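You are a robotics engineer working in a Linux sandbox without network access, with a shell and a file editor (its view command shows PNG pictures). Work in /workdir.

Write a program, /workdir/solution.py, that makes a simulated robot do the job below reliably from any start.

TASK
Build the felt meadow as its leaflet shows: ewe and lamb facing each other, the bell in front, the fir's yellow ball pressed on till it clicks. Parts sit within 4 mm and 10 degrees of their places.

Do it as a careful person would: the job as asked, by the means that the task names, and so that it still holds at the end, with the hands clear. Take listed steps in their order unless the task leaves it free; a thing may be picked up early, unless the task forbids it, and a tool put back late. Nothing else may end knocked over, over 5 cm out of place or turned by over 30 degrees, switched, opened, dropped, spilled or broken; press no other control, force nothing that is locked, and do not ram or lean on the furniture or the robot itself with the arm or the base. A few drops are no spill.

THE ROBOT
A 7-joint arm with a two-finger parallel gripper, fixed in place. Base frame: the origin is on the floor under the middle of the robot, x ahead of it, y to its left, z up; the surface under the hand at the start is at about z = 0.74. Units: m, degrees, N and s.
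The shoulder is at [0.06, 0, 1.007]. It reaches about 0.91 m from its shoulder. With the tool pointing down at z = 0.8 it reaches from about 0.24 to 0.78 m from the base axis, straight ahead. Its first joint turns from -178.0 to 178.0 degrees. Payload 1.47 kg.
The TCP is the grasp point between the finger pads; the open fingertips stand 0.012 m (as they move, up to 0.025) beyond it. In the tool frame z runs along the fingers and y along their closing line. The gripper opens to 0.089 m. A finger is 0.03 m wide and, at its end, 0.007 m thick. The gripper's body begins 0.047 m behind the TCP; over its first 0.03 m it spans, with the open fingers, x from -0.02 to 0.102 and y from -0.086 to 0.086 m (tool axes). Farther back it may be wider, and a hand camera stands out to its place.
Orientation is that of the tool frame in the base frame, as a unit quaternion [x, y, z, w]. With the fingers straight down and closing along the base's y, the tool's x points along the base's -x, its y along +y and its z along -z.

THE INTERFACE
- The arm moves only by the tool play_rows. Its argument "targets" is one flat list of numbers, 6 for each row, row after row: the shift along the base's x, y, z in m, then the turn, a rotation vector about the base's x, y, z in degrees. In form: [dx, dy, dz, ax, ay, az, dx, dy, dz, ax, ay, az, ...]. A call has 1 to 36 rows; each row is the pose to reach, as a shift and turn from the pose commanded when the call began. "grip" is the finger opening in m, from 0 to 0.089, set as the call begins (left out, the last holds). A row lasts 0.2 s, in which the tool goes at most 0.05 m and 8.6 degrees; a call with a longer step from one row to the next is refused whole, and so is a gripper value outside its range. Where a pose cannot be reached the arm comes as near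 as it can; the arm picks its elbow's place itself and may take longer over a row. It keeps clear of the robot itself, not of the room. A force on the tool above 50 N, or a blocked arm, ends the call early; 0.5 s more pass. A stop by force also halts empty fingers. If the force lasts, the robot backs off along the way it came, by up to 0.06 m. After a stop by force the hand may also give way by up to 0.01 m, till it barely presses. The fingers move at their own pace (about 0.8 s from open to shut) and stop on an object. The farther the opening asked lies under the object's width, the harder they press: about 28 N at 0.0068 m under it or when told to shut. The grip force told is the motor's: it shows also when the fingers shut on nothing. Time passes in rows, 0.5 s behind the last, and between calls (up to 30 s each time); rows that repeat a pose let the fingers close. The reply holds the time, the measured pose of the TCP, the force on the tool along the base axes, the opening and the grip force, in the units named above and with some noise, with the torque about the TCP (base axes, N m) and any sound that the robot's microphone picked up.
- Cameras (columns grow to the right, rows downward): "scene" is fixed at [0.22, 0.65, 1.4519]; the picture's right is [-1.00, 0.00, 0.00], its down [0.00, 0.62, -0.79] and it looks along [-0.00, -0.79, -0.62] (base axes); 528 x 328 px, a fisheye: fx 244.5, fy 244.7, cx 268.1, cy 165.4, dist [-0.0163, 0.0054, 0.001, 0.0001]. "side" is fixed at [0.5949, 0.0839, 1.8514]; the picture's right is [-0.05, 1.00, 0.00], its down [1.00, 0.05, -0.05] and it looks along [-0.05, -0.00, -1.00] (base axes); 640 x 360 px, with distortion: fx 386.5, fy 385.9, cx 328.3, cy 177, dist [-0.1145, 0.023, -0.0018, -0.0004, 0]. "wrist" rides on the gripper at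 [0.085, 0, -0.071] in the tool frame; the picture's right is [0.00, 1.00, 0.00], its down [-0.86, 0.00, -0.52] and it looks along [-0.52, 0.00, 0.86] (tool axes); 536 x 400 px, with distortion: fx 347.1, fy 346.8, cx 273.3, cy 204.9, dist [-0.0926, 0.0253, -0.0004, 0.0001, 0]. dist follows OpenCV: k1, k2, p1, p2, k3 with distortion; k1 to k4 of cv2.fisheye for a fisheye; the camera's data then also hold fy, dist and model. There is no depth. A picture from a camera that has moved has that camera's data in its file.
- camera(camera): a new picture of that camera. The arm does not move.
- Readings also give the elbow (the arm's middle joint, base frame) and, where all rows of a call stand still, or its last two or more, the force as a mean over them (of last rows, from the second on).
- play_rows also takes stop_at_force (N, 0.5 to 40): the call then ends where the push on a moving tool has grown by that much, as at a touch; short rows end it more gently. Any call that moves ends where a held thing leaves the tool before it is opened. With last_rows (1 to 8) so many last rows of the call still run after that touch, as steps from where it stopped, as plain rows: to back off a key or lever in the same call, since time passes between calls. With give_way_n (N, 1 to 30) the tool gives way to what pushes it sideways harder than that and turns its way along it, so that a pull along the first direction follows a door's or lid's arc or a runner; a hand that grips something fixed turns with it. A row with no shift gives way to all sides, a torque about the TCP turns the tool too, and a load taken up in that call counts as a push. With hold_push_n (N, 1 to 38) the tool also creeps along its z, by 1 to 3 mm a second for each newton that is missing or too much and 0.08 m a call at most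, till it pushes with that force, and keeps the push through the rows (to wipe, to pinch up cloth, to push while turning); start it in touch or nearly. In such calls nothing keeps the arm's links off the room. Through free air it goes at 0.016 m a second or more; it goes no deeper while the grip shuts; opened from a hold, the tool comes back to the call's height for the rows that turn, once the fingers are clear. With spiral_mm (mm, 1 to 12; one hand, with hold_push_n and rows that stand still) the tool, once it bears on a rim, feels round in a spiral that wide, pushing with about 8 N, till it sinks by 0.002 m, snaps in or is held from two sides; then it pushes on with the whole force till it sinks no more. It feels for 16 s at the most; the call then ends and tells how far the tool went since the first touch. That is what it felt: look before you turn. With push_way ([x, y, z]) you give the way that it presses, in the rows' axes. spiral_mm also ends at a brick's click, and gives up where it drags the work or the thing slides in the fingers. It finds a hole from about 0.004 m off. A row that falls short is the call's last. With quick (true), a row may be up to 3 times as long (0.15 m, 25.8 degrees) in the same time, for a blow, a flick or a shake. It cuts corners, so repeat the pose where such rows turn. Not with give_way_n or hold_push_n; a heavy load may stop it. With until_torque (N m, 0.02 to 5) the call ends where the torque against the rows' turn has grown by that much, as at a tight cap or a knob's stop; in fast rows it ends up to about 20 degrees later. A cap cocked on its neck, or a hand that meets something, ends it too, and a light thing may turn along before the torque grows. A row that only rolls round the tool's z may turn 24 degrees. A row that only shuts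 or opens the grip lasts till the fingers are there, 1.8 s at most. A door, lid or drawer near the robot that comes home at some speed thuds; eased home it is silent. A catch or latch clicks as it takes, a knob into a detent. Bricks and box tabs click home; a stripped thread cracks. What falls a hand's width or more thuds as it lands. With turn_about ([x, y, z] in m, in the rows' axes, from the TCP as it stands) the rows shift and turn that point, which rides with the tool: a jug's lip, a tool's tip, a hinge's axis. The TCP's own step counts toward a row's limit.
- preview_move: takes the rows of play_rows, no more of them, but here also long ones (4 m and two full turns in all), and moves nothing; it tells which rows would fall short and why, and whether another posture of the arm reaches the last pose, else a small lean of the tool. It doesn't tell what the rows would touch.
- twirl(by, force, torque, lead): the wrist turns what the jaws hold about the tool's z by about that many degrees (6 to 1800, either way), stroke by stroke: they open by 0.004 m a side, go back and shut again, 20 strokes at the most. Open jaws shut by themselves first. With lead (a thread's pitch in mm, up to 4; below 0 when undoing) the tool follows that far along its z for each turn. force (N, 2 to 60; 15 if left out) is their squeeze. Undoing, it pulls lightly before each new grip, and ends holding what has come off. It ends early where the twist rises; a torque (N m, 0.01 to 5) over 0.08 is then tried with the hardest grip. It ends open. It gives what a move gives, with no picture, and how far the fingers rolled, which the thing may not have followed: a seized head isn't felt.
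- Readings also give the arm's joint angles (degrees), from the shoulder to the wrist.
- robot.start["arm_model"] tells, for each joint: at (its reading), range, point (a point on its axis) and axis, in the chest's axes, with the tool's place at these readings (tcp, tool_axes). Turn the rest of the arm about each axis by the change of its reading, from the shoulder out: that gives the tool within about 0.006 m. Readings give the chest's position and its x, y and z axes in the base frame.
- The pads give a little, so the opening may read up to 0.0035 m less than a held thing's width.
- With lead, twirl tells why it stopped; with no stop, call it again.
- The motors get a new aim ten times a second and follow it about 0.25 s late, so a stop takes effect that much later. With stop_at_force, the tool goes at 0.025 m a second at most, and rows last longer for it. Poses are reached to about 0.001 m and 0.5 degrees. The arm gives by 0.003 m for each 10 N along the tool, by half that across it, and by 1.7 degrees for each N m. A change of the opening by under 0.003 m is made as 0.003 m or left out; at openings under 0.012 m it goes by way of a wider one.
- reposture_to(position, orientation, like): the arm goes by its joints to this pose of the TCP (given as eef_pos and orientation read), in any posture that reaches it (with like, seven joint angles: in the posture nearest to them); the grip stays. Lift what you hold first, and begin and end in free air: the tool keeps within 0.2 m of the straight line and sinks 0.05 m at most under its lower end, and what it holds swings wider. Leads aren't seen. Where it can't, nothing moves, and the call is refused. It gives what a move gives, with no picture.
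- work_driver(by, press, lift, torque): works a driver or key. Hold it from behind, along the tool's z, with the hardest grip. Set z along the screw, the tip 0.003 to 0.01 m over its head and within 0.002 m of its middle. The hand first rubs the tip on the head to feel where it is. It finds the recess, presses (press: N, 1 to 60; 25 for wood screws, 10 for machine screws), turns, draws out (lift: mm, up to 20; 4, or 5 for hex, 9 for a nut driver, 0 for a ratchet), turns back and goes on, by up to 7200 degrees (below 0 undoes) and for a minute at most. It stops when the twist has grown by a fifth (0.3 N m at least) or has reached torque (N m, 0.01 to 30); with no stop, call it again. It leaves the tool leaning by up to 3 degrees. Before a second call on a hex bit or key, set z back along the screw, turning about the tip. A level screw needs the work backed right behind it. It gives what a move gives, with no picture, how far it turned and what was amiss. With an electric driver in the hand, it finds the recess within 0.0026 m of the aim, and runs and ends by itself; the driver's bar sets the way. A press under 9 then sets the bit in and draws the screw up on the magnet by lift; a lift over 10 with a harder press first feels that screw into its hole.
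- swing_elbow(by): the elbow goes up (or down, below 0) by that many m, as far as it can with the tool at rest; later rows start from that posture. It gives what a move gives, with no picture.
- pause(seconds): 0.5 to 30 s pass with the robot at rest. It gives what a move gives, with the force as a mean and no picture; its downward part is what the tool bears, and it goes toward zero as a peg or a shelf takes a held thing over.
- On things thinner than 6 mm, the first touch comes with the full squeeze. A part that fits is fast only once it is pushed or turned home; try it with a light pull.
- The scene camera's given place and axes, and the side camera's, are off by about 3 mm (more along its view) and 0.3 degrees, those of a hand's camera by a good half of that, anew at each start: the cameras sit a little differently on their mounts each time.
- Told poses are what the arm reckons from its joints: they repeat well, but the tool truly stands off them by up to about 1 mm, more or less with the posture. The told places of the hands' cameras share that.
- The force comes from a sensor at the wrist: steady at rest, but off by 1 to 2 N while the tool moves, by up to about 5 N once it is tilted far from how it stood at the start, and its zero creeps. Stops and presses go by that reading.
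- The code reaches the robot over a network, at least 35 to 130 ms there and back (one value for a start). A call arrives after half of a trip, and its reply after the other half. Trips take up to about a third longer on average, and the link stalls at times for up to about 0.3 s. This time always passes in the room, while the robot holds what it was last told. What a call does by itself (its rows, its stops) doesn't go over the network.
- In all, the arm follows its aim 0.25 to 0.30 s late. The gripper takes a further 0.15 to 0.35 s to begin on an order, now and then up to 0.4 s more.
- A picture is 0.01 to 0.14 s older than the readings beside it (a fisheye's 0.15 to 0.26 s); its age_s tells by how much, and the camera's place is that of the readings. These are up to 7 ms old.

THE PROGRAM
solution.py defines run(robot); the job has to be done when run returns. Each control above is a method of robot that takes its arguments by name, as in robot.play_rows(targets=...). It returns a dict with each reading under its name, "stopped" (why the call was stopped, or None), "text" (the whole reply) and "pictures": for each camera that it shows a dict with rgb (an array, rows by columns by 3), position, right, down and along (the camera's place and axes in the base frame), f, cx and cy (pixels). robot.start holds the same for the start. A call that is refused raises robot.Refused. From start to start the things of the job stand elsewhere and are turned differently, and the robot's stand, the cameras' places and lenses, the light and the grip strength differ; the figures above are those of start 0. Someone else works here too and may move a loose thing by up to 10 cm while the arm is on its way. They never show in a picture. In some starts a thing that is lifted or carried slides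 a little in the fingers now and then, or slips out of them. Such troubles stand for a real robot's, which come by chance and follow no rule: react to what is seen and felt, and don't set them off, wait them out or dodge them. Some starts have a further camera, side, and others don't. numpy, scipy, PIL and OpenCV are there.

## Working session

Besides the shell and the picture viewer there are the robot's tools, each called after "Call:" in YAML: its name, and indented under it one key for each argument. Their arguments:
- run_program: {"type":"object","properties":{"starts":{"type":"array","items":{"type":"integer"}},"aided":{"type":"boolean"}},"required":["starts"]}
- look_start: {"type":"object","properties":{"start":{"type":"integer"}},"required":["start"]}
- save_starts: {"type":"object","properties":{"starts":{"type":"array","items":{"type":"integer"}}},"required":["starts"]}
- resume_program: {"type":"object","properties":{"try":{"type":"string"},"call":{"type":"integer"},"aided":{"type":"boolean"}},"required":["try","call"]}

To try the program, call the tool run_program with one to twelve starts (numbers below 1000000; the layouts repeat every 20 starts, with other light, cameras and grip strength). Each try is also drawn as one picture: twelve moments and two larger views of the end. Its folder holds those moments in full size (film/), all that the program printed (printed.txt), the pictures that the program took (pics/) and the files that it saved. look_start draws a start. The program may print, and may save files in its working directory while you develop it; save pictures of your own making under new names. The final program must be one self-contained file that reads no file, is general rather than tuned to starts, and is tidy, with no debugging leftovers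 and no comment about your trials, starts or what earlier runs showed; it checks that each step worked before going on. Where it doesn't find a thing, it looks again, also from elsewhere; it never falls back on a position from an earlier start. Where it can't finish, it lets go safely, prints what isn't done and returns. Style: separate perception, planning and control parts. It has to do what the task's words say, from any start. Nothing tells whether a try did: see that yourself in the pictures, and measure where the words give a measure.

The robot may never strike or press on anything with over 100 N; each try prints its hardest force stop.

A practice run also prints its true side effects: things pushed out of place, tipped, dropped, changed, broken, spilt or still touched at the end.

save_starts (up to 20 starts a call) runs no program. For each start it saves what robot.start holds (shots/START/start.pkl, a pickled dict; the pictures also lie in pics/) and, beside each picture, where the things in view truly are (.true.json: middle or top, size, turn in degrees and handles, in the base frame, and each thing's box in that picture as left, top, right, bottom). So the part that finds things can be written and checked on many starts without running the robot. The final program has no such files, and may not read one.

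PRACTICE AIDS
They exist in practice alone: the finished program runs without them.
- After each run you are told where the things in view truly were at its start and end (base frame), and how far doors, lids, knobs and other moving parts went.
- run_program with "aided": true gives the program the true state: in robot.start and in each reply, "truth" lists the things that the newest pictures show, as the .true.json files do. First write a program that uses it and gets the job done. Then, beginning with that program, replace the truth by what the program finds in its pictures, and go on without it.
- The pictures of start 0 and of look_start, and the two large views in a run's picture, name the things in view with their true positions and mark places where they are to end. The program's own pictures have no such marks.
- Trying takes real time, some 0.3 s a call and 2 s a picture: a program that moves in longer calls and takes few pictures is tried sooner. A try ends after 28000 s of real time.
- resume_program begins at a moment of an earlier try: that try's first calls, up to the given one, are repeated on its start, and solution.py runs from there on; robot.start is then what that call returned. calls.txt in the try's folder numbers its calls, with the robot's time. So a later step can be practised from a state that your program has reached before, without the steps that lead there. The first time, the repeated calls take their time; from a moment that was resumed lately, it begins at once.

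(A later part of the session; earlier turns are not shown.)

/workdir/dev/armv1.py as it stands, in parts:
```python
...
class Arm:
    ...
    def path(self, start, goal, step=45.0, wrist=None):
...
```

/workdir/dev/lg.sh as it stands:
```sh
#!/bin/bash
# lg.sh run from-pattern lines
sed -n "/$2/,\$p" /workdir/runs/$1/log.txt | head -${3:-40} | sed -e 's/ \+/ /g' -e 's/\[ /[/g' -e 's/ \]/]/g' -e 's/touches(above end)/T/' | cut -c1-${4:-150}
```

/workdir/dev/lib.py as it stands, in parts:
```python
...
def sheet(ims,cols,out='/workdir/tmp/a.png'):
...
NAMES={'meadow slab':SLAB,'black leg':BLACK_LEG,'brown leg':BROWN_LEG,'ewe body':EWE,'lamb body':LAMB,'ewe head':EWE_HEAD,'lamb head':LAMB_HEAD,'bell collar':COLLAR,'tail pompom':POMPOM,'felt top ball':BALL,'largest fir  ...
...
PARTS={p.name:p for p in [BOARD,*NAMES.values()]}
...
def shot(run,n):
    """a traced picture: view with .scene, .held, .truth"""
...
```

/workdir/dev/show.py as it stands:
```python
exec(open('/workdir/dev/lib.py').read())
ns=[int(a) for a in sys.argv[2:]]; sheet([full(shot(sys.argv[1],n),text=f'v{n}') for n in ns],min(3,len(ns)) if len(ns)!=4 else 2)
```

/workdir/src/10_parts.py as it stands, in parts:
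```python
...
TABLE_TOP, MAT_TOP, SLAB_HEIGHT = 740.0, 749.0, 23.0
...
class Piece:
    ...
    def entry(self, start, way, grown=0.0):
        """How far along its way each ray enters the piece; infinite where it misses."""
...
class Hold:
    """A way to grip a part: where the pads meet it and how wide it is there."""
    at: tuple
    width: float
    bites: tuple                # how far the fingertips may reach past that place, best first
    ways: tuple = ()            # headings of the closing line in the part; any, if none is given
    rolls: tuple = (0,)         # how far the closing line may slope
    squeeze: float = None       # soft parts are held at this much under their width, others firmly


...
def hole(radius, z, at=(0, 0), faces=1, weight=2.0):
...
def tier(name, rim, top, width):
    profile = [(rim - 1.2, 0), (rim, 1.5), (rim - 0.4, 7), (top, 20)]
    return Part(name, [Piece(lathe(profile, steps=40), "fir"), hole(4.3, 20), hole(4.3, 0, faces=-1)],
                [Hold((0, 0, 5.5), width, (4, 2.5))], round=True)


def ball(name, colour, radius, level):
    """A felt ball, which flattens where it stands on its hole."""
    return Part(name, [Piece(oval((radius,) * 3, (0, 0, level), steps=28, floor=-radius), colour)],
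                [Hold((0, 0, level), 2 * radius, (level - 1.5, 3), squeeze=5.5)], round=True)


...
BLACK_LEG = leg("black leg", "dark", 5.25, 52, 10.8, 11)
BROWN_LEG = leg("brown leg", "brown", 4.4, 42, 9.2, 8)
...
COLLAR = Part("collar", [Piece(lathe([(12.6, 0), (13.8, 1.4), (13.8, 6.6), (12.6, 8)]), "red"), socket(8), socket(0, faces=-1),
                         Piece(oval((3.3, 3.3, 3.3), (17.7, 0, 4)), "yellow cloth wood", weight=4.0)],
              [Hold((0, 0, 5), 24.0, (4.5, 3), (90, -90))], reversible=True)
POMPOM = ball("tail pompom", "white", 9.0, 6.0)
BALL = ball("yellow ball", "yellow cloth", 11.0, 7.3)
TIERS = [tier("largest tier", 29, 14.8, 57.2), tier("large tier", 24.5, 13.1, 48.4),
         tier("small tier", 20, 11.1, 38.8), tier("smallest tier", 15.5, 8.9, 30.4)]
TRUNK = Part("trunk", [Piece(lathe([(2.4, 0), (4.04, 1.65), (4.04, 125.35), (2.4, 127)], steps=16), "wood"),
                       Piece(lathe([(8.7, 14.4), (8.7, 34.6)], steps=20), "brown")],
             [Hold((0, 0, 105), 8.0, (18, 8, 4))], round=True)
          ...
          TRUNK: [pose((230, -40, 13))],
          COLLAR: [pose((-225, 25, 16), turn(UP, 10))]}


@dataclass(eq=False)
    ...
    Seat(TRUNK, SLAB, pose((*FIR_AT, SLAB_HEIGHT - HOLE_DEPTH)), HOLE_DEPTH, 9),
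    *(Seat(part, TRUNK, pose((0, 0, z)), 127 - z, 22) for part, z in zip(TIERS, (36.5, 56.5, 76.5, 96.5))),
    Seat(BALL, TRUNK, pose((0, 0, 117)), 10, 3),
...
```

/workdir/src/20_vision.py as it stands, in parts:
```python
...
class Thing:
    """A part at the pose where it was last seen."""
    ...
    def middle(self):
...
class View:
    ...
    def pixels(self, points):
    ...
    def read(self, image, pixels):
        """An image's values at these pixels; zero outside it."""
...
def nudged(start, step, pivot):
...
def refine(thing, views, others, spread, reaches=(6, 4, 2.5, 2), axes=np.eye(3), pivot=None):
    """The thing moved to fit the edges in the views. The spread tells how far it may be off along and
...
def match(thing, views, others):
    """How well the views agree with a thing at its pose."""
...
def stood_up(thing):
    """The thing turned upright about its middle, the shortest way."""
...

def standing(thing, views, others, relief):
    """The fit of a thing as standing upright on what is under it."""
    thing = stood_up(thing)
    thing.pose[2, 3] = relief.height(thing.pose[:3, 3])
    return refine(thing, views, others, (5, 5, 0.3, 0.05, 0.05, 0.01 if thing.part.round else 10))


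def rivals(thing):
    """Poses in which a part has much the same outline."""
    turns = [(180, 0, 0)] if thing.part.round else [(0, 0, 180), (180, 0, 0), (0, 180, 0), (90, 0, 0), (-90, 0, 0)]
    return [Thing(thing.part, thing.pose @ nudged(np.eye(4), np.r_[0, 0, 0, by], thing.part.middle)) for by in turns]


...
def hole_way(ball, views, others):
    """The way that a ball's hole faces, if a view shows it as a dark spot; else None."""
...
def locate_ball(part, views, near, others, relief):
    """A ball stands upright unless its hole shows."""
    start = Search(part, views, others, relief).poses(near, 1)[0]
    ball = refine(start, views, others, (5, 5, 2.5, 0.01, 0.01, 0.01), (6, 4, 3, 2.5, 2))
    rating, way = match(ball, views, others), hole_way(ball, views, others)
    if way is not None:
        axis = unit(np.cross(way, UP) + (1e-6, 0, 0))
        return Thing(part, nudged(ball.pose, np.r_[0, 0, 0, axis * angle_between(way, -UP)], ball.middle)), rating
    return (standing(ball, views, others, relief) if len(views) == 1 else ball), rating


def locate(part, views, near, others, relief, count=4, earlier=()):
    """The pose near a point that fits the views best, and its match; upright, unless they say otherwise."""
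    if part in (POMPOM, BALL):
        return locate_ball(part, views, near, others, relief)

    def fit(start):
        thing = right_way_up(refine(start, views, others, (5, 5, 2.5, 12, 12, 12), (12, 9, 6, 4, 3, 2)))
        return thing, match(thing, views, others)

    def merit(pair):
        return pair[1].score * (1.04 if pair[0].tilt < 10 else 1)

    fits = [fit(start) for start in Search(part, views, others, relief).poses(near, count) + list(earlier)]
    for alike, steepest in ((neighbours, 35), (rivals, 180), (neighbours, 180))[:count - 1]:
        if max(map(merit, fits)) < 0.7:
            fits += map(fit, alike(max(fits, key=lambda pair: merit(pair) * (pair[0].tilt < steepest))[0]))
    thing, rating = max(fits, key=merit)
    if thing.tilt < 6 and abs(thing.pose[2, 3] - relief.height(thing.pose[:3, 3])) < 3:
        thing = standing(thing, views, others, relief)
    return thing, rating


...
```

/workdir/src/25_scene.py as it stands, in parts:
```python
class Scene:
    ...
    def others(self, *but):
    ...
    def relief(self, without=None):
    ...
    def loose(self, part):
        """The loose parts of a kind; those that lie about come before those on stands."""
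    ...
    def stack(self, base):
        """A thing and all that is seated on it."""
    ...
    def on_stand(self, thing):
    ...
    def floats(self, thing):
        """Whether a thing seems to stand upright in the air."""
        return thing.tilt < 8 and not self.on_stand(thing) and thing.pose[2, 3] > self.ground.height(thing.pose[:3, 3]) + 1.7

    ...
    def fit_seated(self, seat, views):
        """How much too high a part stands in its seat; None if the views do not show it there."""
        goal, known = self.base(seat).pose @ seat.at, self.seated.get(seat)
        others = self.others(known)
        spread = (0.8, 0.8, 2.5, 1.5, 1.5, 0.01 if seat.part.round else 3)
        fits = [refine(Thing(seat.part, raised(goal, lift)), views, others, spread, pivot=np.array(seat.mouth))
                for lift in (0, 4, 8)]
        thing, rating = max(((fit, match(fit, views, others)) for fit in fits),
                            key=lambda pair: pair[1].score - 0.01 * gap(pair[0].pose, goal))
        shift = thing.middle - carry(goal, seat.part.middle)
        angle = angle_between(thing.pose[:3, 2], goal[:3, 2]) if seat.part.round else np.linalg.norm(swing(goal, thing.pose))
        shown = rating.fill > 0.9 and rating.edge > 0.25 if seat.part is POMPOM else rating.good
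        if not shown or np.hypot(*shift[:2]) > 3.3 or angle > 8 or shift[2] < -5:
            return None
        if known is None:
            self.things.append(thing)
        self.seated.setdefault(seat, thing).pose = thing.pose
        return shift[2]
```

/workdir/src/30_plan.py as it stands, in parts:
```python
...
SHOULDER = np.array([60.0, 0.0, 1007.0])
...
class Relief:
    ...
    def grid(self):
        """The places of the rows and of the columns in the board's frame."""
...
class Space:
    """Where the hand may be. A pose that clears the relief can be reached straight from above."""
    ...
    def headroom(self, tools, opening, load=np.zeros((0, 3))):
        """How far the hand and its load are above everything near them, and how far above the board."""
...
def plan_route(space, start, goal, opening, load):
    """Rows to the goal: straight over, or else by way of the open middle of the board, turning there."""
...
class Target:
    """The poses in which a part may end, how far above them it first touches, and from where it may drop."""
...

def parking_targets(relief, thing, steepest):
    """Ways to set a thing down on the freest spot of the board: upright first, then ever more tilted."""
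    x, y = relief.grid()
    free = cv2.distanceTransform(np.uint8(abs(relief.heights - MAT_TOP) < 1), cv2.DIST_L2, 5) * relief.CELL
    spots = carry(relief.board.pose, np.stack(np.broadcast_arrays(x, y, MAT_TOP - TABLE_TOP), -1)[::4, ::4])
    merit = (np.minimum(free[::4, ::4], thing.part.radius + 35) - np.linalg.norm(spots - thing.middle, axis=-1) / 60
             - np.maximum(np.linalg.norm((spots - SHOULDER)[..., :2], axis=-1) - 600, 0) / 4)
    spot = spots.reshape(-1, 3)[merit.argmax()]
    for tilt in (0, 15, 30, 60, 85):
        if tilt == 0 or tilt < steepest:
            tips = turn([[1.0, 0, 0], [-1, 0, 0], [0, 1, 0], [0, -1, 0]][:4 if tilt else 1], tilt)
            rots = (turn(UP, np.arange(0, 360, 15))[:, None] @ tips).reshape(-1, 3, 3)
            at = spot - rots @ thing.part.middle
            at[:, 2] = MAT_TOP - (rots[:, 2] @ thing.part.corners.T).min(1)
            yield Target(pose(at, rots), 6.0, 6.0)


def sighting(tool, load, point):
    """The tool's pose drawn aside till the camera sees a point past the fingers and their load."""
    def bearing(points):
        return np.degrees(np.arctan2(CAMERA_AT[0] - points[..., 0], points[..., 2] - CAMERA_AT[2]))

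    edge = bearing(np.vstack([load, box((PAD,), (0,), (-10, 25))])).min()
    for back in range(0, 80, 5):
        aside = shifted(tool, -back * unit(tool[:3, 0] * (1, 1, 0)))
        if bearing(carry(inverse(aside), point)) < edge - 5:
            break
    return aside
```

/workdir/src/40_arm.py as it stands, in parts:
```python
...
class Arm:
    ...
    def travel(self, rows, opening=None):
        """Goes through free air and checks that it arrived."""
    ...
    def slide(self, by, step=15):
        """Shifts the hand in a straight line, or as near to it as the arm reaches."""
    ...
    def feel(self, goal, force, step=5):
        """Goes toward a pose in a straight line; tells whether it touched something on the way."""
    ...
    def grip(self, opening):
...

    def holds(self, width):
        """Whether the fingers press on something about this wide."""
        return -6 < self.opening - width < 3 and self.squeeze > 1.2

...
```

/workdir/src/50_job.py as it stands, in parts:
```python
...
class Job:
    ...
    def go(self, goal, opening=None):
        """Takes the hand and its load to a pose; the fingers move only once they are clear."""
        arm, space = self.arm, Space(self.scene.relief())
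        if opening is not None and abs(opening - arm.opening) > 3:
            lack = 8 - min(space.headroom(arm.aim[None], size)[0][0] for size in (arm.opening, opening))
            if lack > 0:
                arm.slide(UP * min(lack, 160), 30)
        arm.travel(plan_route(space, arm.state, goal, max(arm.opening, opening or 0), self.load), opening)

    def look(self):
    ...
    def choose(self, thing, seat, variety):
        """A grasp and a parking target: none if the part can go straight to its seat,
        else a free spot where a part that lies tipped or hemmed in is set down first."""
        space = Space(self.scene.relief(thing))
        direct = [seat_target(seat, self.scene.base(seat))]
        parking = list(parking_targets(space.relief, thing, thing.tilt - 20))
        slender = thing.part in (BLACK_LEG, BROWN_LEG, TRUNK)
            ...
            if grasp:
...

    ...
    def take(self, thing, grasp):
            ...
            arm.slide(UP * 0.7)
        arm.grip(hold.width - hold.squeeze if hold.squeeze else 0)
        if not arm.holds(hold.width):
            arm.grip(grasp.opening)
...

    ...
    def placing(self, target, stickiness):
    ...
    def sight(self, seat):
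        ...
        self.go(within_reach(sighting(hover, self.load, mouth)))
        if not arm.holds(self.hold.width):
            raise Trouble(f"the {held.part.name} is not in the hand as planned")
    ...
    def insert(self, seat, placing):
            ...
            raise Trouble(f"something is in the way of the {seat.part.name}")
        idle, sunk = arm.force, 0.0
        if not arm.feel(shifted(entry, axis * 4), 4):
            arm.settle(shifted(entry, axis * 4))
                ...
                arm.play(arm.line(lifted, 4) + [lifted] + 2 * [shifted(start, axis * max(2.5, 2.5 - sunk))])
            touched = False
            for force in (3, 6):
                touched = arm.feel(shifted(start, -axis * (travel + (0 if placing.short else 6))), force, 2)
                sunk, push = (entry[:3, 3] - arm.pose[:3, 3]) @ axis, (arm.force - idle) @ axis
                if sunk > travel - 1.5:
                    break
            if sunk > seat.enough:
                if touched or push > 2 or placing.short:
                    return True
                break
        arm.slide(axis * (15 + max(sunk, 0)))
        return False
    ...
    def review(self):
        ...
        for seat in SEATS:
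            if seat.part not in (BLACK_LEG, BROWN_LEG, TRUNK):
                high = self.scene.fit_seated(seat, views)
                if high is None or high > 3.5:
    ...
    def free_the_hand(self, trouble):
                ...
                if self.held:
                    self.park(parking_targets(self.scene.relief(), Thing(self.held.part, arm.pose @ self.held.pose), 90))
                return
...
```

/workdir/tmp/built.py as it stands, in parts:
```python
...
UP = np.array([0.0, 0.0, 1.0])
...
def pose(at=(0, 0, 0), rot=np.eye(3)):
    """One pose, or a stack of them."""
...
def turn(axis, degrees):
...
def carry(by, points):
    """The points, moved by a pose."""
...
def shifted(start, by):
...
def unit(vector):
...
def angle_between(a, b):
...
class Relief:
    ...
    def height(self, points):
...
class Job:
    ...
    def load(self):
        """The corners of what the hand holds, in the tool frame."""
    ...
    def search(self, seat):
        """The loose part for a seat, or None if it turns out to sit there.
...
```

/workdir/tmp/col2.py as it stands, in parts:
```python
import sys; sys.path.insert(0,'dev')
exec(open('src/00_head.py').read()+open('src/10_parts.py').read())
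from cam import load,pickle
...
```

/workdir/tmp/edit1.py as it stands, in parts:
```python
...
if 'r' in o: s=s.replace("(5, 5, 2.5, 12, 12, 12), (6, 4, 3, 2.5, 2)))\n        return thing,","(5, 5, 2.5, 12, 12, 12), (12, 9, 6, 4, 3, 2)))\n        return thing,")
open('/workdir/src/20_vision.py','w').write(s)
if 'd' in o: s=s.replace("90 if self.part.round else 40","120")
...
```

```bash
cd /workdir && cat > tmp/t2.py <<'E'
import glob,pickle,numpy as np
for r in sorted(glob.glob('runs/02[02]_*')+glob.glob('runs/016_*')):
    out=[]
    for f in sorted(glob.glob(r+'/v*.pkl')):
        t=[t for t in pickle.load(open(f,'rb'))['truth'] if t['name']=='felt top ball']
        if t: out.append((f[-7:-4],np.round(np.array(t[0]['centre'])*1000).tolist(),t[0].get('tilt'))); break
    print(r,out)
E
python tmp/t2.py; cat runs/022_start8/printed.txt | tail -5; dev/lg.sh 022_start14 "TAKE yellow" 50 150
```

```text
runs/016_start0 []
runs/016_start11 []
runs/016_start12 []
runs/016_start16 []
runs/016_start19 []
runs/016_start3 []
runs/016_start4 []
runs/016_start6 []
runs/016_start8 []
runs/020_start11 []
runs/020_start16 []
runs/020_start2 []
runs/020_start29 []
runs/020_start4 []
runs/020_start69 []
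runs/022_start0 [('002', [733.0, -92.0, 758.0], 0)]
runs/022_start1 []
runs/022_start10 []
runs/022_start13 []
runs/022_start14 []
runs/022_start15 []
runs/022_start17 []
runs/022_start18 []
runs/022_start3 []
runs/022_start5 []
runs/022_start7 [('006', [708.0, 56.0, 758.0], 0)]
runs/022_start8 []
Trouble with the tail pompom: the tail pompom is not where it was
Stopped: the tail pompom could not be put in its place
Not done: tail pompom, collar, ewe's head, lamb's head, trunk, largest tier, large tier, small tier, smallest tier, yellow ball
[572s c371] END cpu 48

[753s c504] TAKE yellow ball h0 at[-0. 0. 19.1] ang[19.5 -2.5 -1.] w18.7 gf5.5
[755s c506] v85 held d[-1. -0.2 1.3] r[0. -0.1 0.] m0.85/0.79/0.73 
[755s c506] v85 base d[0.3 -0.5 0.] r[0.2 0.1 0.] m0.24/0.98/0.95
[761s c509] insert True short0.0 T[7.3] ang[17.4 -7. 0.4] F[-0.1 0.2 -0.5]
[766s c513] v86 seated yellow ball NONE d[0.5 -0.7 2.2] r[0.3 0.2 -0.] m1.00/0.09/0.25 
[769s c515] v87 seated yellow ball NONE d[0.4 -0.2 3.7] r[0.1 0.2 0.] m1.00/0.08/0.18 
[772s c517] v88 seated yellow ball NONE d[0.7 0.1 4.2] r[0. 0.3 -0.] m1.00/0.06/0.22 
[772s c517] raise the yellow ball does not sit in its place ['run', 'run', 'build', 'fill', 'step', 'confirm']
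Trouble with the yellow ball: the yellow ball does not sit in its place
[776s c520] v89 seated yellow ball NONE d[-0.4 -0.1 2.1] r[0. -0.2 0.] m1.00/0.05/0.12 
[779s c522] v90 seated yellow ball NONE d[-0.6 -0.1 1.7] r[0.1 -0.3 0.] m1.00/0.06/0.15 
[783s c524] v91 seated yellow ball NONE d[0.3 0.4 2.3] r[-0.2 0.1 -0.] m1.00/0.04/0.12 
[794s c530] v94 update yellow ball True d[-0.5 0.1 -1.2] tilt0 m1.00/0.98/0.94 
[797s c532] v95 update yellow ball True d[0.1 -0.1 1.] tilt15 m1.00/0.98/0.92 m1.00/0.97/0.92 
[808s c535] v96 update yellow ball True d[0.2 -0. 0.7] tilt92 m1.00/0.97/0.92 m0.96/0.96/0.92 
[820s c538] v97 update yellow ball True d[0.1 -0.1 0.5] tilt100 m0.98/0.96/0.91 m1.00/0.94/0.89 
[820s c538] raise there is no way to grip the yellow ball ['run', 'run', 'build', 'fill', 'step', 'approach']
Trouble with the yellow ball: there is no way to grip the yellow ball
[833s c542] v98 update yellow ball True d[-0.6 0.4 -2.1] tilt0 m1.00/0.98/0.94 
[837s c544] v99 update yellow ball True d[0.3 -0.2 1.6] tilt13 m1.00/0.98/0.94 m1.00/0.97/0.89 
[848s c547] v100 update yellow ball True d[0. -0. -0.1] tilt104 m1.00/0.97/0.91 m0.96/0.97/0.92 
[861s c550] v101 update yellow ball True d[0.2 -0.1 0.8] tilt84 m0.97/0.97/0.86 m1.00/0.94/0.82 
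[861s c550] raise there is no way to grip the yellow ball ['run', 'run', 'build', 'fill', 'step', 'approach']
Trouble with the yellow ball: there is no way to grip the yellow ball
[872s c554] v102 update yellow ball True d[-0.5 0.2 -2.3] tilt0 m1.00/0.98/0.96 
[876s c556] v103 update yellow ball True d[0.5 -0.3 2.] tilt24 m1.00/0.98/0.95 m1.00/0.97/0.91 
[886s c559] v104 update yellow ball True d[-0. 0. 0.2] tilt121 m1.00/0.97/0.90 m0.97/0.96/0.91 
[898s c562] v105 update yellow ball True d[0.1 -0. 0.4] tilt90 m0.98/0.97/0.86 m1.00/0.96/0.90 
[898s c562] raise there is no way to grip the yellow ball ['run', 'run', 'build', 'fill', 'step', 'approach']
Trouble with the yellow ball: there is no way to grip the yellow ball
[910s c566] v106 update yellow ball True d[-0.6 0.4 -2.6] tilt0 m1.00/0.98/0.95 
[914s c568] v107 update yellow ball True d[0.5 -0.4 2.7] tilt24 m1.00/0.98/0.95 m1.00/0.97/0.90 
[925s c571] v108 update yellow ball True d[-0.1 0. -0.4] tilt106 m1.00/0.97/0.93 m0.97/0.97/0.89 
[939s c574] v109 update yellow ball True d[0.1 0. 0.2] tilt111 m0.98/0.96/0.89 m1.00/0.96/0.91 
[939s c574] raise there is no way to grip the yellow ball ['run', 'run', 'build', 'fill', 'step', 'approach']
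Trouble with the yellow ball: there is no way to grip the yellow ball
[951s c578] v110 update yellow ball True d[-0.3 0.1 -2.4] tilt0 m1.00/0.98/0.95 
[954s c580] v111 update yellow ball True d[0.4 -0.3 2.3] tilt11 m1.00/0.98/0.94 m1.00/0.97/0.90 
[964s c583] v112 update yellow ball True d[-0.1 0.1 -0.1] tilt124 m1.00/0.97/0.90 m0.97/0.96/0.92 
[976s c586] v113 update yellow ball True d[-0.1 0.1 -0.2] tilt89 m0.96/0.97/0.93 m1.00/0.96/0.91 
[976s c586] raise there is no way to grip the yellow ball ['run', 'run', 'build', 'fill', 'step', 'approach']
Trouble with the yellow ball: there is no way to grip the yellow ball
[989s c590] v114 update yellow ball True d[-0.2 0.4 -1.9] tilt0 m1.00/0.98/0.94 
[992s c592] v115 update yellow ball False d[0.5 -0.4 3.1] tilt7 m1.00/0.98/0.93 m1.00/0.97/0.91 
[1002s c595] v116 update yellow ball True d[-0.2 0. -0.9] tilt85 m1.00/0.97/0.91 m0.97/0.97/0.95 
[1014s c598] v117 update yellow ball True d[-0.1 0. -0.2] tilt103 m0.98/0.95/0.95 m1.00/0.97/0.89 
[1014s c598] raise there is no way to grip the yellow ball ['run', 'run', 'build', 'fill', 'step', 'approach']
Trouble with the yellow ball: there is no way to grip the yellow ball
[1026s c602] v118 update yellow ball True d[-0.5 0.3 -2.] tilt0 m1.00/0.98/0.95 
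[1029s c604] v119 update yellow ball False d[0.4 -0.3 2.] tilt7 m1.00/0.98/0.94 m1.00/0.97/0.89 
```

```bash
cd /workdir && python dev/show.py 022_start14 92 94 95 96 97 100
```

```text
(no output)
```

View /workdir/tmp/a.png

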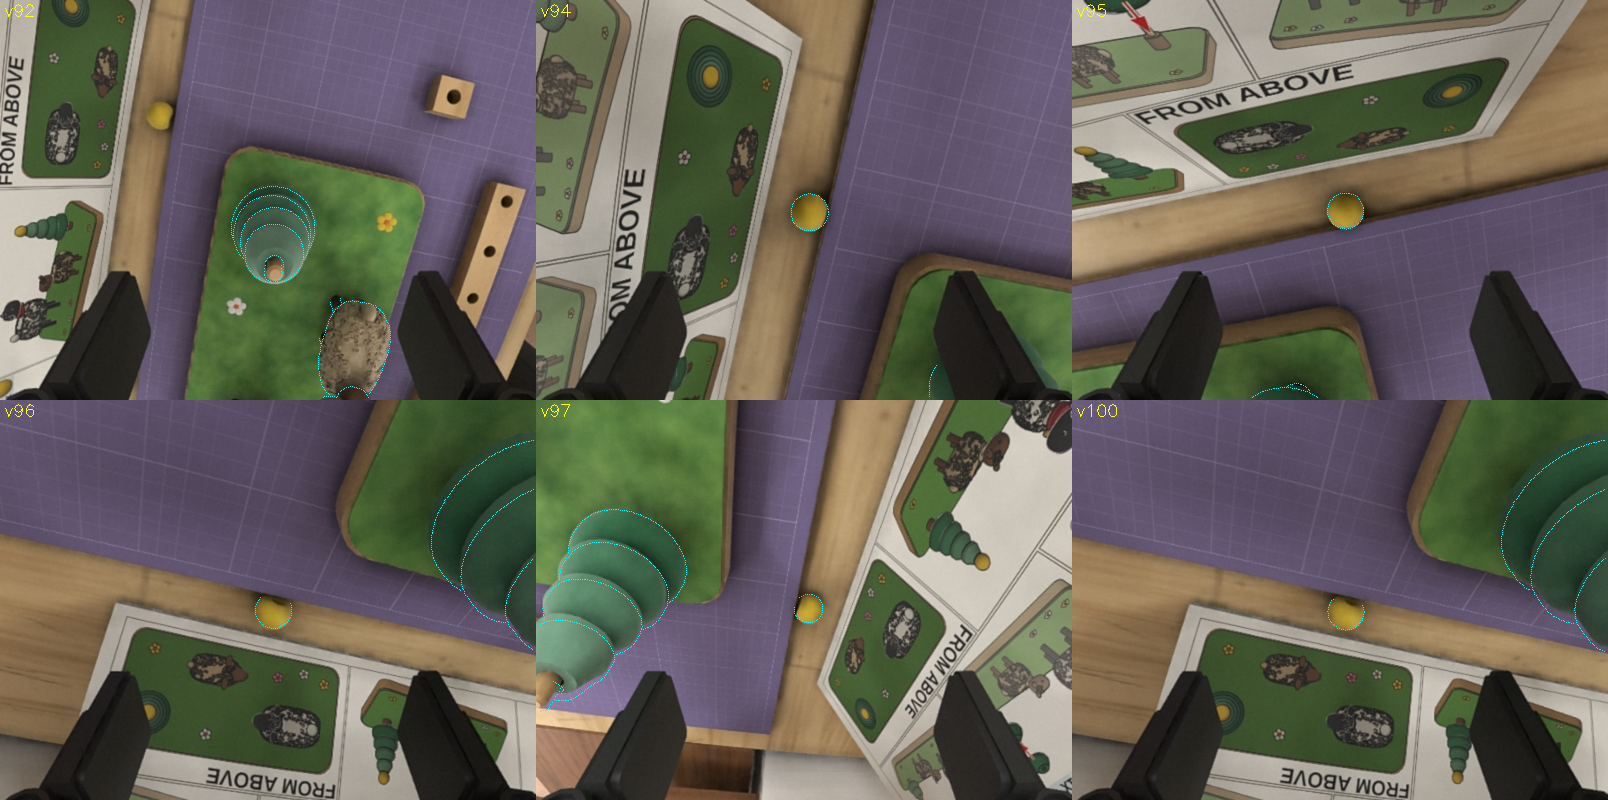

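```bash
cd /workdir && cp -r src tmp/src_022 && python - <<'E'
import re
def sub(f,a,b,n=1):
    s=open(f).read(); assert s.count(a)>=1,(f,a); assert n!=1 or s.count(a)==1,(f,a,s.count(a)); open(f,'w').write(s.replace(a,b))
P='src/10_parts.py'
sub(P,"    squeeze: float = None       # soft parts are held at this much under their width, others firmly\n","    give: float = 0.0           # how much a soft part flattens between the pads\n")
sub(P,"(level - 1.5, 3), squeeze=5.5)","(level - 1.5, 3), give=7.0)")
sub(P,'hole(4.3, 20), hole(4.3, 0, faces=-1)','hole(4.1, 20), hole(4.1, 0, faces=-1)')
sub(P,'''TIERS = [tier("largest tier", 29, 14.8, 57.2), tier("large tier", 24.5, 13.1, 48.4),
         tier("small tier", 20, 11.1, 38.8), tier("smallest tier", 15.5, 8.9, 30.4)]''','''TIERS = [tier("largest tier", 29.35, 14.8, 57.2), tier("large tier", 24.85, 13.1, 48.4),
         tier("small tier", 20.35, 11.1, 38.8), tier("smallest tier", 15.75, 8.9, 30.4)]''')
sub(P,"127 - z, 22)","127 - z, 10)")
sub(P,'''BALL = ball("yellow ball", "yellow cloth", 11.0, 7.3)\n''','''BALL = ball("yellow ball", "yellow cloth", 11.0, 7.3)\nBALLS = (POMPOM, BALL)\n''')
sub('src/40_arm.py','''    def holds(self, width):
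        """Whether the fingers press on something about this wide."""
        return -6 < self.opening - width < 3 and self.squeeze > 1.2''','''    def holds(self, hold):
        """Whether the fingers press on something that is about as wide as it should be."""
        return -6 < self.opening - (hold.width - hold.give) < 3 and self.squeeze > 5''')
J='src/50_job.py'
sub(J,'''        arm.grip(hold.width - hold.squeeze if hold.squeeze else 0)
        if not arm.holds(hold.width):''','''        arm.grip(0)
        if not arm.holds(hold):''')
sub(J,"arm.holds(self.hold.width)","arm.holds(self.hold)")
sub(J,'''        """Takes the hand and its load to a pose; the fingers move only once they are clear."""
        arm, space = self.arm, Space(self.scene.relief())
        if opening is not None and abs(opening - arm.opening) > 3:
            lack = 8 - min(space.headroom(arm.aim[None], size)[0][0] for size in (arm.opening, opening))
            if lack > 0:
                arm.slide(UP * min(lack, 160), 30)
        arm.travel(plan_route(space, arm.state, goal, max(arm.opening, opening or 0), self.load), opening)
''','''        """Takes the hand and its load to a pose; the fingers close in free air before, and open after."""
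        arm, space = self.arm, Space(self.scene.relief())
        change = 0 if opening is None else opening - arm.opening
        if change < -3:
            lack = 8 - min(space.headroom(arm.aim[None], size)[0][0] for size in (arm.opening, opening))
            if lack > 0:
                arm.slide(UP * min(lack, 160), 30)
            arm.grip(opening)
        arm.travel(plan_route(space, arm.state, goal, arm.opening, self.load))
        if change > 3:
            arm.grip(opening)
''')
sub(J,'''        idle, sunk = arm.force, 0.0
        if not''','''        sunk = 0.0
        if not''')
sub(J,'''            touched = False
            for force in (3, 6):
                touched = arm.feel(shifted(start, -axis * (travel + (0 if placing.short else 6))), force, 2)
                sunk, push = (entry[:3, 3] - arm.pose[:3, 3]) @ axis, (arm.force - idle) @ axis
                if sunk > travel - 1.5:
                    break
            if sunk > seat.enough:
                if touched or push > 2 or placing.short:
                    return True
                break
''','''            for force in (3, 6):
                arm.feel(shifted(start, -axis * (travel + (0 if placing.short else 6))), force, 2)
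                sunk = (entry[:3, 3] - arm.pose[:3, 3]) @ axis
                if sunk > travel - 1.5:
                    break
            if sunk > seat.enough:
                return True
''')
sub(J,"parking = list(parking_targets(space.relief, thing, thing.tilt - 20))","parking = list(parking_targets(space.relief, thing))")
sub(J,"arm.pose @ self.held.pose), 90))","arm.pose @ self.held.pose)))")
sub(J,"if seat.part not in (BLACK_LEG, BROWN_LEG, TRUNK):\n                high","if seat.part not in (BLACK_LEG, BROWN_LEG, TRUNK, *TIERS):\n                high")
sub('src/25_scene.py',"shown = rating.fill > 0.9 and rating.edge > 0.25 if seat.part is POMPOM else rating.good","shown = rating.fill > 0.9 and rating.edge > 0.25 if seat.part in (POMPOM, *TIERS) else rating.good")
L='src/30_plan.py'
s=open(L).read(); a=s.index('def parking_targets'); b=s.index('def sighting')
s=s[:a]+'''def freest_spot(relief, thing):
    """A place on the board with room for a thing, in easy reach and not far from where it is."""
    x, y = relief.grid()
    free = cv2.distanceTransform(np.uint8(abs(relief.heights - MAT_TOP) < 1), cv2.DIST_L2, 5) * relief.CELL
    spots = carry(relief.board.pose, np.stack(np.broadcast_arrays(x, y, MAT_TOP - TABLE_TOP), -1)[::4, ::4])
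    merit = (np.minimum(free[::4, ::4], thing.part.radius + 35) - np.linalg.norm(spots - thing.middle, axis=-1) / 60
             - np.maximum(np.linalg.norm((spots - SHOULDER)[..., :2], axis=-1) - 600, 0) / 4)
    return spots.reshape(-1, 3)[merit.argmax()]


def parking_targets(relief, thing):
    """Ways to set a thing down: upright first, then ever more tilted.
    A ball that would roll away is laid on a hole of the empty rack."""
    free, cradle = freest_spot(relief, thing), carry(relief.board.pose, CRADLE)
    for tilt in (0, 15, 30, 60, 90, 120, 150, 180):
        spot = cradle if thing.part in BALLS and tilt > 30 else free
        tips = turn([[1.0, 0, 0], [-1, 0, 0], [0, 1, 0], [0, -1, 0]][:4 if tilt else 1], tilt)
        rots = (turn(UP, np.arange(0, 360, 15))[:, None] @ tips).reshape(-1, 3, 3)
        at = spot - rots @ thing.part.middle
        at[:, 2] = spot[2] - (rots[:, 2] @ thing.part.corners.T).min(1)
        yield Target(pose(at, rots), 6.0, 6.0)


'''+s[b:]
open(L,'w').write(s)
sub(P,"          COLLAR: [pose((-225, 25, 16), turn(UP, 10))]}\n","          COLLAR: [pose((-225, 25, 16), turn(UP, 10))]}\nCRADLE = (-73, -110, 21)        # the underside of a ball that lies on a hole of the rack\n")
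sub('src/20_vision.py',"if part in (POMPOM, BALL):","if part in BALLS:")
E
cat tmp/b7.py | head -30; grep -n "TRUE" runs/022_start*/log.txt | grep "update .* tier" | wc -l
```

```text
# hard single views of locate without an earlier fit
exec(open('/workdir/dev/lib.py').read())
C=[]
run='020_start16'; V={n:shot(run,n) for n in (38,41,44,45,53,54,55,63,71,79,80,88,89)}
sc=V[54].scene; th=sc.loose(LAMB)[0]
T=refine(th,[V[n] for n in (41,53,54,89)],sc.others(th),(5,5,2.5,12,12,12),(6,4,3,2.5,2,2))
for n,v in V.items(): C.append((f'16/{n}',LAMB,[v],T,sc.others(th),sc.ground))
C.append(('16/sur',LAMB,[shot(run,n) for n in (5,6) ],T,sc.others(th),sc.ground))
K=dict(lamb=LAMB,ewe=EWE,ehead=EWE_HEAD,lhead=LAMB_HEAD)
for i in SETS:
    tr=truth(i); tone=board_tone(rd(f'/workdir/data/{i}/sur1.pkl')['pictures']['wrist']['rgb']); W=[load(f'/workdir/data/{i}/sur{k}.pkl',tone) for k in range(3)]; m=calibrate(W)
    g=Relief(tr[BOARD]).plus(tr[BOARD],tr[SLAB])
    for k,p in K.items():
        if p not in tr or not (tr[p].true['tilt']>3 or p is LAMB) or not os.path.exists(f'/workdir/data/{i}/{k}1.pkl'): continue
        vs=[load(f'/workdir/data/{i}/{k}{j}.pkl',tone,m) for j in (0,1)]; oth=[tr[BOARD],tr[SLAB]]
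        c=np.array(tr[p].true['centre'])*1000
        t=max((locate(p,vs,c+d,oth,g,6) for d in ((0,0,0),(3,0,0),(0,3,0))),key=lambda r:r[1].score)
        if abs(t[0].tilt-tr[p].true['tilt'])>5 or t[1].score<.55: print('noref',i,k,t[0].tilt,tr[p].true['tilt'],t[1]); continue
        for j in (0,1): C.append((f'{i}/{k}{j}',p,[vs[j]],t[0],oth,g))
        C.append((f'{i}/{k}S',p,sorted([w for w in W if w.shows(c[None])[0]],key=lambda w:np.linalg.norm(w.at-c))[:2],t[0],oth,g))
C=[c for c in C if c[2]]
rng=np.random.default_rng(1); bad=0; t0=time.time()
for name,p,vs,T,oth,g in C:
    t,m=locate(p,vs,T.middle+rng.normal(0,4,3),oth,g); a=np.linalg.norm(swing(t.pose,T.pose)); d=np.linalg.norm(t.middle-T.middle)
    if a>8 or d>8: bad+=1; print(name,f'a{a:.0f} d{d:.1f} s{m.score:.2f} ref {match(T,vs,oth).score:.2f} t{T.tilt:.0f}',end=' | ')
print('\nbad',bad,'of',len(C),f'{(time.time()-t0)/len(C):.2f}s')
98
```

```bash
cd /workdir && python - <<'E'
def sub(f,a,b,n=1):
    s=open(f).read(); assert s.count(a)==1,(f,a,s.count(a)); open(f,'w').write(s.replace(a,b))
V='src/20_vision.py'
sub(V,'''def standing(thing, views, others, relief):
    """The fit of a thing as standing upright on what is under it."""
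    thing = stood_up(thing)
    thing.pose[2, 3] = relief.height(thing.pose[:3, 3])
    return refine(thing, views, others, (5, 5, 0.3, 0.05, 0.05, 0.01 if thing.part.round else 10))
''','''def hovering(thing, relief):
    """How far a thing is above what lies under it."""
    points = carry(thing.pose, np.maximum(thing.part.dots, [-np.inf, -np.inf, 0]))
    return (points[:, 2] - relief.height(points)).min()


def resting(thing, views, others, relief):
    """The fit of a thing as resting on what is under it; one that is all but upright stands upright."""
    tips = 0.05 if thing.tilt < 6 else 2
    thing = stood_up(thing) if thing.tilt < 6 else thing
    ray = thing.middle - views[-1].at
    thing = Thing(thing.part, shifted(thing.pose, ray * -hovering(thing, relief) / ray[2]))
    return refine(thing, views, others, (5, 5, 0.1, tips, tips, 0.01 if thing.part.round and tips < 1 else 5))
''')
sub(V,'''    if thing.tilt < 6 and abs(thing.pose[2, 3] - relief.height(thing.pose[:3, 3])) < 3:
        thing = standing(thing, views, others, relief)
    return thing, rating
''','''    return settled(thing, rating, views, others, relief)
''')
sub(V,'''def rivals(thing):''','''def settled(thing, rating, views, others, relief):
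    """Pictures tell distance poorly, so a fit that rests on something is preferred to a slightly better one."""
    if abs(hovering(thing, relief)) < 8:
        rested = resting(thing, views, others, relief)
        rested_rating = match(rested, views, others)
        if rested_rating.score > 0.9 * rating.score:
            return rested, rested_rating
    return thing, rating


def rivals(thing):''')
sub(V,'''    ball = refine(start, views, others, (5, 5, 2.5, 0.01, 0.01, 0.01), (6, 4, 3, 2.5, 2))
    rating, way = match(ball, views, others), hole_way(ball, views, others)
    if way is not None:
        axis = unit(np.cross(way, UP) + (1e-6, 0, 0))
        return Thing(part, nudged(ball.pose, np.r_[0, 0, 0, axis * angle_between(way, -UP)], ball.middle)), rating
    return (standing(ball, views, others, relief) if len(views) == 1 else ball), rating
''','''    ball = refine(stood_up(start), views, others, (5, 5, 2.5, 0.01, 0.01, 0.01), (6, 4, 3, 2.5, 2))
    rating, way = match(ball, views, others), hole_way(ball, views, others)
    if way is not None:
        axis = unit(np.cross(way, UP) + (1e-6, 0, 0))
        return Thing(part, nudged(ball.pose, np.r_[0, 0, 0, axis * angle_between(way, -UP)], ball.middle)), rating
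    return settled(ball, rating, views, others, relief)
''')
sub('src/25_scene.py',"and thing.pose[2, 3] > self.ground.height(thing.pose[:3, 3]) + 1.7","and hovering(thing, self.ground) > 1.7")
E
cat > tmp/b9.py <<'E'
# replay the updates of aided runs; errors against truth
exec(open('/workdir/dev/lib.py').read())
import re
pat=sys.argv[1]; runs=sys.argv[2:] or sorted(os.path.basename(r) for r in glob.glob('runs/022_*'))
INV={v:k for k,v in NAMES.items()}; E={}
for run in runs:
    views=[]; last=None; cnt={}
    for l in open(f'runs/{run}/log.txt'):
        m=re.search(r'v(\d+) update (.*?) (True|False) ',l)
        if not m: 
            views=[]; continue
        n,name=int(m[1]),m[2]
        if not re.search(pat,name): continue
        cnt[name]=cnt.get(name,0)+1
        if cnt[name]>3: continue
        v=shot(run,n); sc=v.scene; views.append(v); part=PARTS[name]
        th=min(sc.loose(part),key=lambda t:np.linalg.norm(v.pixels(t.middle[None])[0]-v.centre))
        if sc.on_stand(th): continue
        t,r=locate(part,views,th.middle,sc.others(th),sc.ground,earlier=[th])
        T=[x for x in v.truth if x['name']==INV[part]]
        c=carry(t.pose,(part.corners.min(0)+part.corners.max(0))/2)
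        if part in BALLS: c=t.middle+(0,0,(part.height/2-part.middle[2]))
        e=np.array(T[0]['centre'])*1000-c if T else None
        hv=hovering(t,sc.ground)
        if T: E.setdefault((name,len(views)>1),[]).append(e)
        if abs(hv)>1 or (T and np.abs(e).max()>2.5) or r.score<.5: print(run[4:],n,name,len(views),f'hov{hv:.1f} tilt{t.tilt:.0f} s{r.score:.2f}',e,T and T[0].get('tilt'))
for k,e in sorted(E.items()): print(k,len(e),np.median(e,0),np.std(e,0))
E
time python tmp/b9.py "tier|ball|pompom"
```

```text
start15 95 yellow ball 1 hov-2.2 tilt175 s0.80 None []
start17 88 smallest tier 1 hov-0.0 tilt47 s0.45 [-4.44  4.61 -3.4 ] 115
start8 51 tail pompom 1 hov0.0 tilt0 s0.70 [2.52 0.41 0.5 ] 94
start8 52 tail pompom 2 hov-1.1 tilt99 s0.67 [ 1.86 -0.57 -1.36] 94
('large tier', False) 10 [ 0.36  0.03 -0.01] [0.39 0.44 0.01]
('large tier', True) 12 [ 0.31 -0.22 -0.04] [0.46 0.36 0.05]
('largest tier', False) 10 [ 0.1  -0.03 -0.  ] [0.24 0.67 0.01]
('largest tier', True) 11 [ 0.28 -0.15 -0.06] [0.26 0.6  0.03]
('small tier', False) 11 [ 0.01 -0.13 -0.01] [0.51 0.42 0.15]
('small tier', True) 10 [ 0.05 -0.31 -0.03] [0.38 0.42 0.08]
('smallest tier', False) 5 [ 0.06  0.24 -0.  ] [1.85 1.76 1.36]
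('smallest tier', True) 4 [0.19 0.17 0.01] [0.18 0.5  0.02]
('tail pompom', False) 16 [0.43 0.09 0.5 ] [0.62 0.43 0.68]
('tail pompom', True) 16 [0.29 0.16 0.49] [0.49 0.37 0.45]
('yellow ball', False) 2 [ 0.15  0.33 -0.15] [0.22 0.11 0.  ]
('yellow ball', True) 2 [ 0.24  0.27 -0.15] [0.17 0.04 0.  ]
real	1m0.082s
user	1m18.023s
sys	0m1.285s
```

```bash
cd /workdir && time python tmp/b9.py "head|body|collar"; dev/lg.sh 022_start8 "update tail" 40 140
```

```text
start0 57 ewe's head 2 hov-20.6 tilt7 s0.52 [ 3.59 13.51 19.21] 0
start13 62 ewe's head 1 hov-1.4 tilt0 s0.77 [ 0.61  0.22 -0.7 ] 0
start13 63 ewe's head 2 hov1.3 tilt0 s0.77 [ 0.76 -0.16 -2.02] 0
start7 59 ewe's head 2 hov1.3 tilt1 s0.84 [ 0.2  -1.13 -1.55] 0
("ewe's body", False) 13 [0.36 0.05 0.13] [0.47 0.53 0.03]
("ewe's body", True) 12 [ 0.13  0.02 -0.2 ] [0.42 0.37 0.19]
("ewe's head", False) 12 [ 0.27 -0.02 -0.05] [0.35 0.58 0.24]
("ewe's head", True) 11 [ 0.31 -0.16 -0.19] [0.98 3.97 5.7 ]
("lamb's body", False) 13 [ 0.25 -0.09  0.12] [0.47 0.66 0.09]
("lamb's body", True) 12 [ 0.12 -0.06 -0.02] [0.42 0.59 0.16]
("lamb's head", False) 11 [ 0.17  0.14 -0.73] [0.45 0.46 0.38]
("lamb's head", True) 10 [ 0.22  0.16 -0.78] [0.43 0.44 0.35]
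[386s c262] v51 update tail pompom True d[-1.1 -0.4 -2.2] tilt0 m1.00/0.88/0.79 TRUE[2.5 0.4 0.5] tilt94
[391s c264] v52 update tail pompom True d[0.6 1. 1.9] tilt118 m1.00/0.85/0.78 m1.00/0.80/0.81 TRUE[0.9 0.3 0.8] tilt94
[401s c271] TAKE tail pompom h0 at[-8. 0. 22.] ang[-55.3 -35.8 5.8] w13.7 gf3.0
[410s c275] PARKED
[413s c277] v53 update tail pompom True d[5.4 -26.3 -2.3] tilt152 m1.00/0.93/0.96 TRUE[1.6 1.1 0.5] tilt138
[417s c279] v54 update tail pompom True d[-0.4 -0.4 -0.9] tilt167 m1.00/0.94/0.95 m1.00/0.97/0.90 TRUE[1.6 1.3 1.6] tilt138
[430s c285] TAKE tail pompom h0 at[-11.5 0. 22.] ang[118. -54.8 6.2] w13.9 gf4.0
[439s c289] PARKED
[442s c291] v55 update tail pompom True d[-13. 1.9 -6.4] tilt150 m1.00/0.89/0.95 TRUE[1.5 1. 0.7] tilt168
[445s c293] v56 update tail pompom True d[-0. 0.7 1.3] tilt160 m1.00/0.87/0.96 m1.00/0.91/0.97 TRUE[1.4 0. -0.5] tilt168
[456s c300] TAKE tail pompom h0 at[-4. 0. 22.] ang[-19.7 -40. 1.2] w13.7 gf3.5
[464s c304] PARKED
[467s c306] v57 update tail pompom True d[-1.6 -2.4 -7.6] tilt0 m1.00/0.94/0.86 TRUE[2.4 0. 0.5] tilt95
[470s c308] v58 update tail pompom True d[0.4 0.2 0.6] tilt7 m1.00/0.95/0.87 m1.00/0.94/0.91 TRUE[1.9 -0.3 -0.1] tilt95
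[481s c317] TAKE tail pompom h0 at[0. 0. 20.5] ang[57.1 -1.1 2.1] w14.4 gf2.4
[483s c319] v59 held d[-0.8 0. 0.9] r[0. -0. -0.] m0.80/0.19/0.55 TRUE[2.2 1.3 -1.1] tilt100
[483s c319] v59 base d[0.4 -1.1 0.1] r[-0.3 -0.5 0.7] m0.97/0.98/0.88
[494s c326] insert True short0.0 T[13.8, 8.4] ang[54.8 -7.6 -0.4] F[-0.4 -0.1 -0.1]
[499s c330] v60 seated tail pompom NONE d[-1. 0.2 2.3] r[-0.1 -0.3 -0.] m1.00/0.79/0.24 TRUE[11.2 -6.3 -1.] tilt91
[502s c332] v61 seated tail pompom NONE d[-0.6 0.2 1.7] r[-0.1 -0.2 -0.] m1.00/0.62/0.11 TRUE[11.2 -6.3 -1.] tilt91
[506s c334] v62 seated tail pompom NONE d[-0.3 0.3 2.4] r[-0.1 -0.1 -0.] m1.00/0.66/0.11 TRUE[11.2 -6.3 -1.] tilt91
[506s c334] raise the tail pompom does not sit in its place ['run', 'run', 'build', 'fill', 'step', 'confirm']
Trouble with the tail pompom: the tail pompom does not sit in its place
[511s c337] v63 seated tail pompom NONE d[-0.8 0.3 1.6] r[-0.1 -0.3 -0.] m1.00/0.79/0.23 TRUE[11.2 -6.3 -1.] tilt91
[514s c339] v64 seated tail pompom NONE d[-0.6 0.4 1.4] r[-0.1 -0.2 -0.] m1.00/0.62/0.13 TRUE[11.2 -6.3 -1.] tilt91
[518s c341] v65 seated tail pompom NONE d[-0.5 0.4 1.6] r[-0.1 -0.2 -0.] m1.00/0.66/0.13 TRUE[11.2 -6.3 -1.] tilt91
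[527s c347] raise the tail pompom is not where it was ['build', 'fill', 'step', 'approach', 'update']
Trouble with the tail pompom: the tail pompom is not where it was
[540s c354] raise the tail pompom is not where it was ['build', 'fill', 'step', 'approach', 'update']
Trouble with the tail pompom: the tail pompom is not where it was
[545s c357] raise the tail pompom is not where it was ['build', 'fill', 'step', 'approach', 'update']
Trouble with the tail pompom: the tail pompom is not where it was
[551s c360] raise the tail pompom is not where it was ['build', 'fill', 'step', 'approach', 'update']
Trouble with the tail pompom: the tail pompom is not where it was
[558s c363] raise the tail pompom is not where it was ['build', 'fill', 'step', 'approach', 'update']
Trouble with the tail pompom: the tail pompom is not where it was
[570s c370] raise the tail pompom is not where it was ['build', 'fill', 'step', 'approach', 'update']
Trouble with the tail pompom: the tail pompom is not where it was
[572s c371] raise the tail pompom could not be put in its place ['<module>', 'run', 'run', 'build', 'fill']
Stopped: the tail pompom could not be put in its place
real	1m46.811s
user	3m3.322s
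sys	0m1.682s
```

```bash
cd /workdir && cat > tmp/s3.py <<'E'
exec(open('/workdir/dev/lib.py').read())
ims=[]
for run,name,ns in (('022_start8','tail pompom',(51,52,53,54,55,56,57,58,59,60)),('022_start14','yellow ball',(94,95,96,97,100,101)),('022_start15','yellow ball',(95,96,97,98))):
    for n in ns:
        v=shot(run,n); c=[t for t in v.scene.things if t.part.name==name]
        if not c: continue
        t=c[0]; uv=v.pixels(carry(t.pose,t.part.corners)); span=(uv.max(0)-uv.min(0)).max()*1.7; sz=200
        m=(uv.max(0)+uv.min(0))/2; sc=sz/span; im=cv2.warpAffine(v.rgb,np.array([[-sc,0,sz/2+m[0]*sc],[0,-sc,sz/2+m[1]*sc]]),(sz,sz),flags=cv2.INTER_CUBIC)
        T=[x for x in v.truth if NAMES[x['name']] is t.part]
        cv2.putText(im,f"v{n} t{T[0]['tilt'] if T else '?'} dip{90-angle_between(v.at-t.middle,UP):.0f}",(2,12),0,.45,(255,255,0),1); ims.append(im)
sheet(ims,7)
E
python tmp/s3.py
```

```text
(no output)
```

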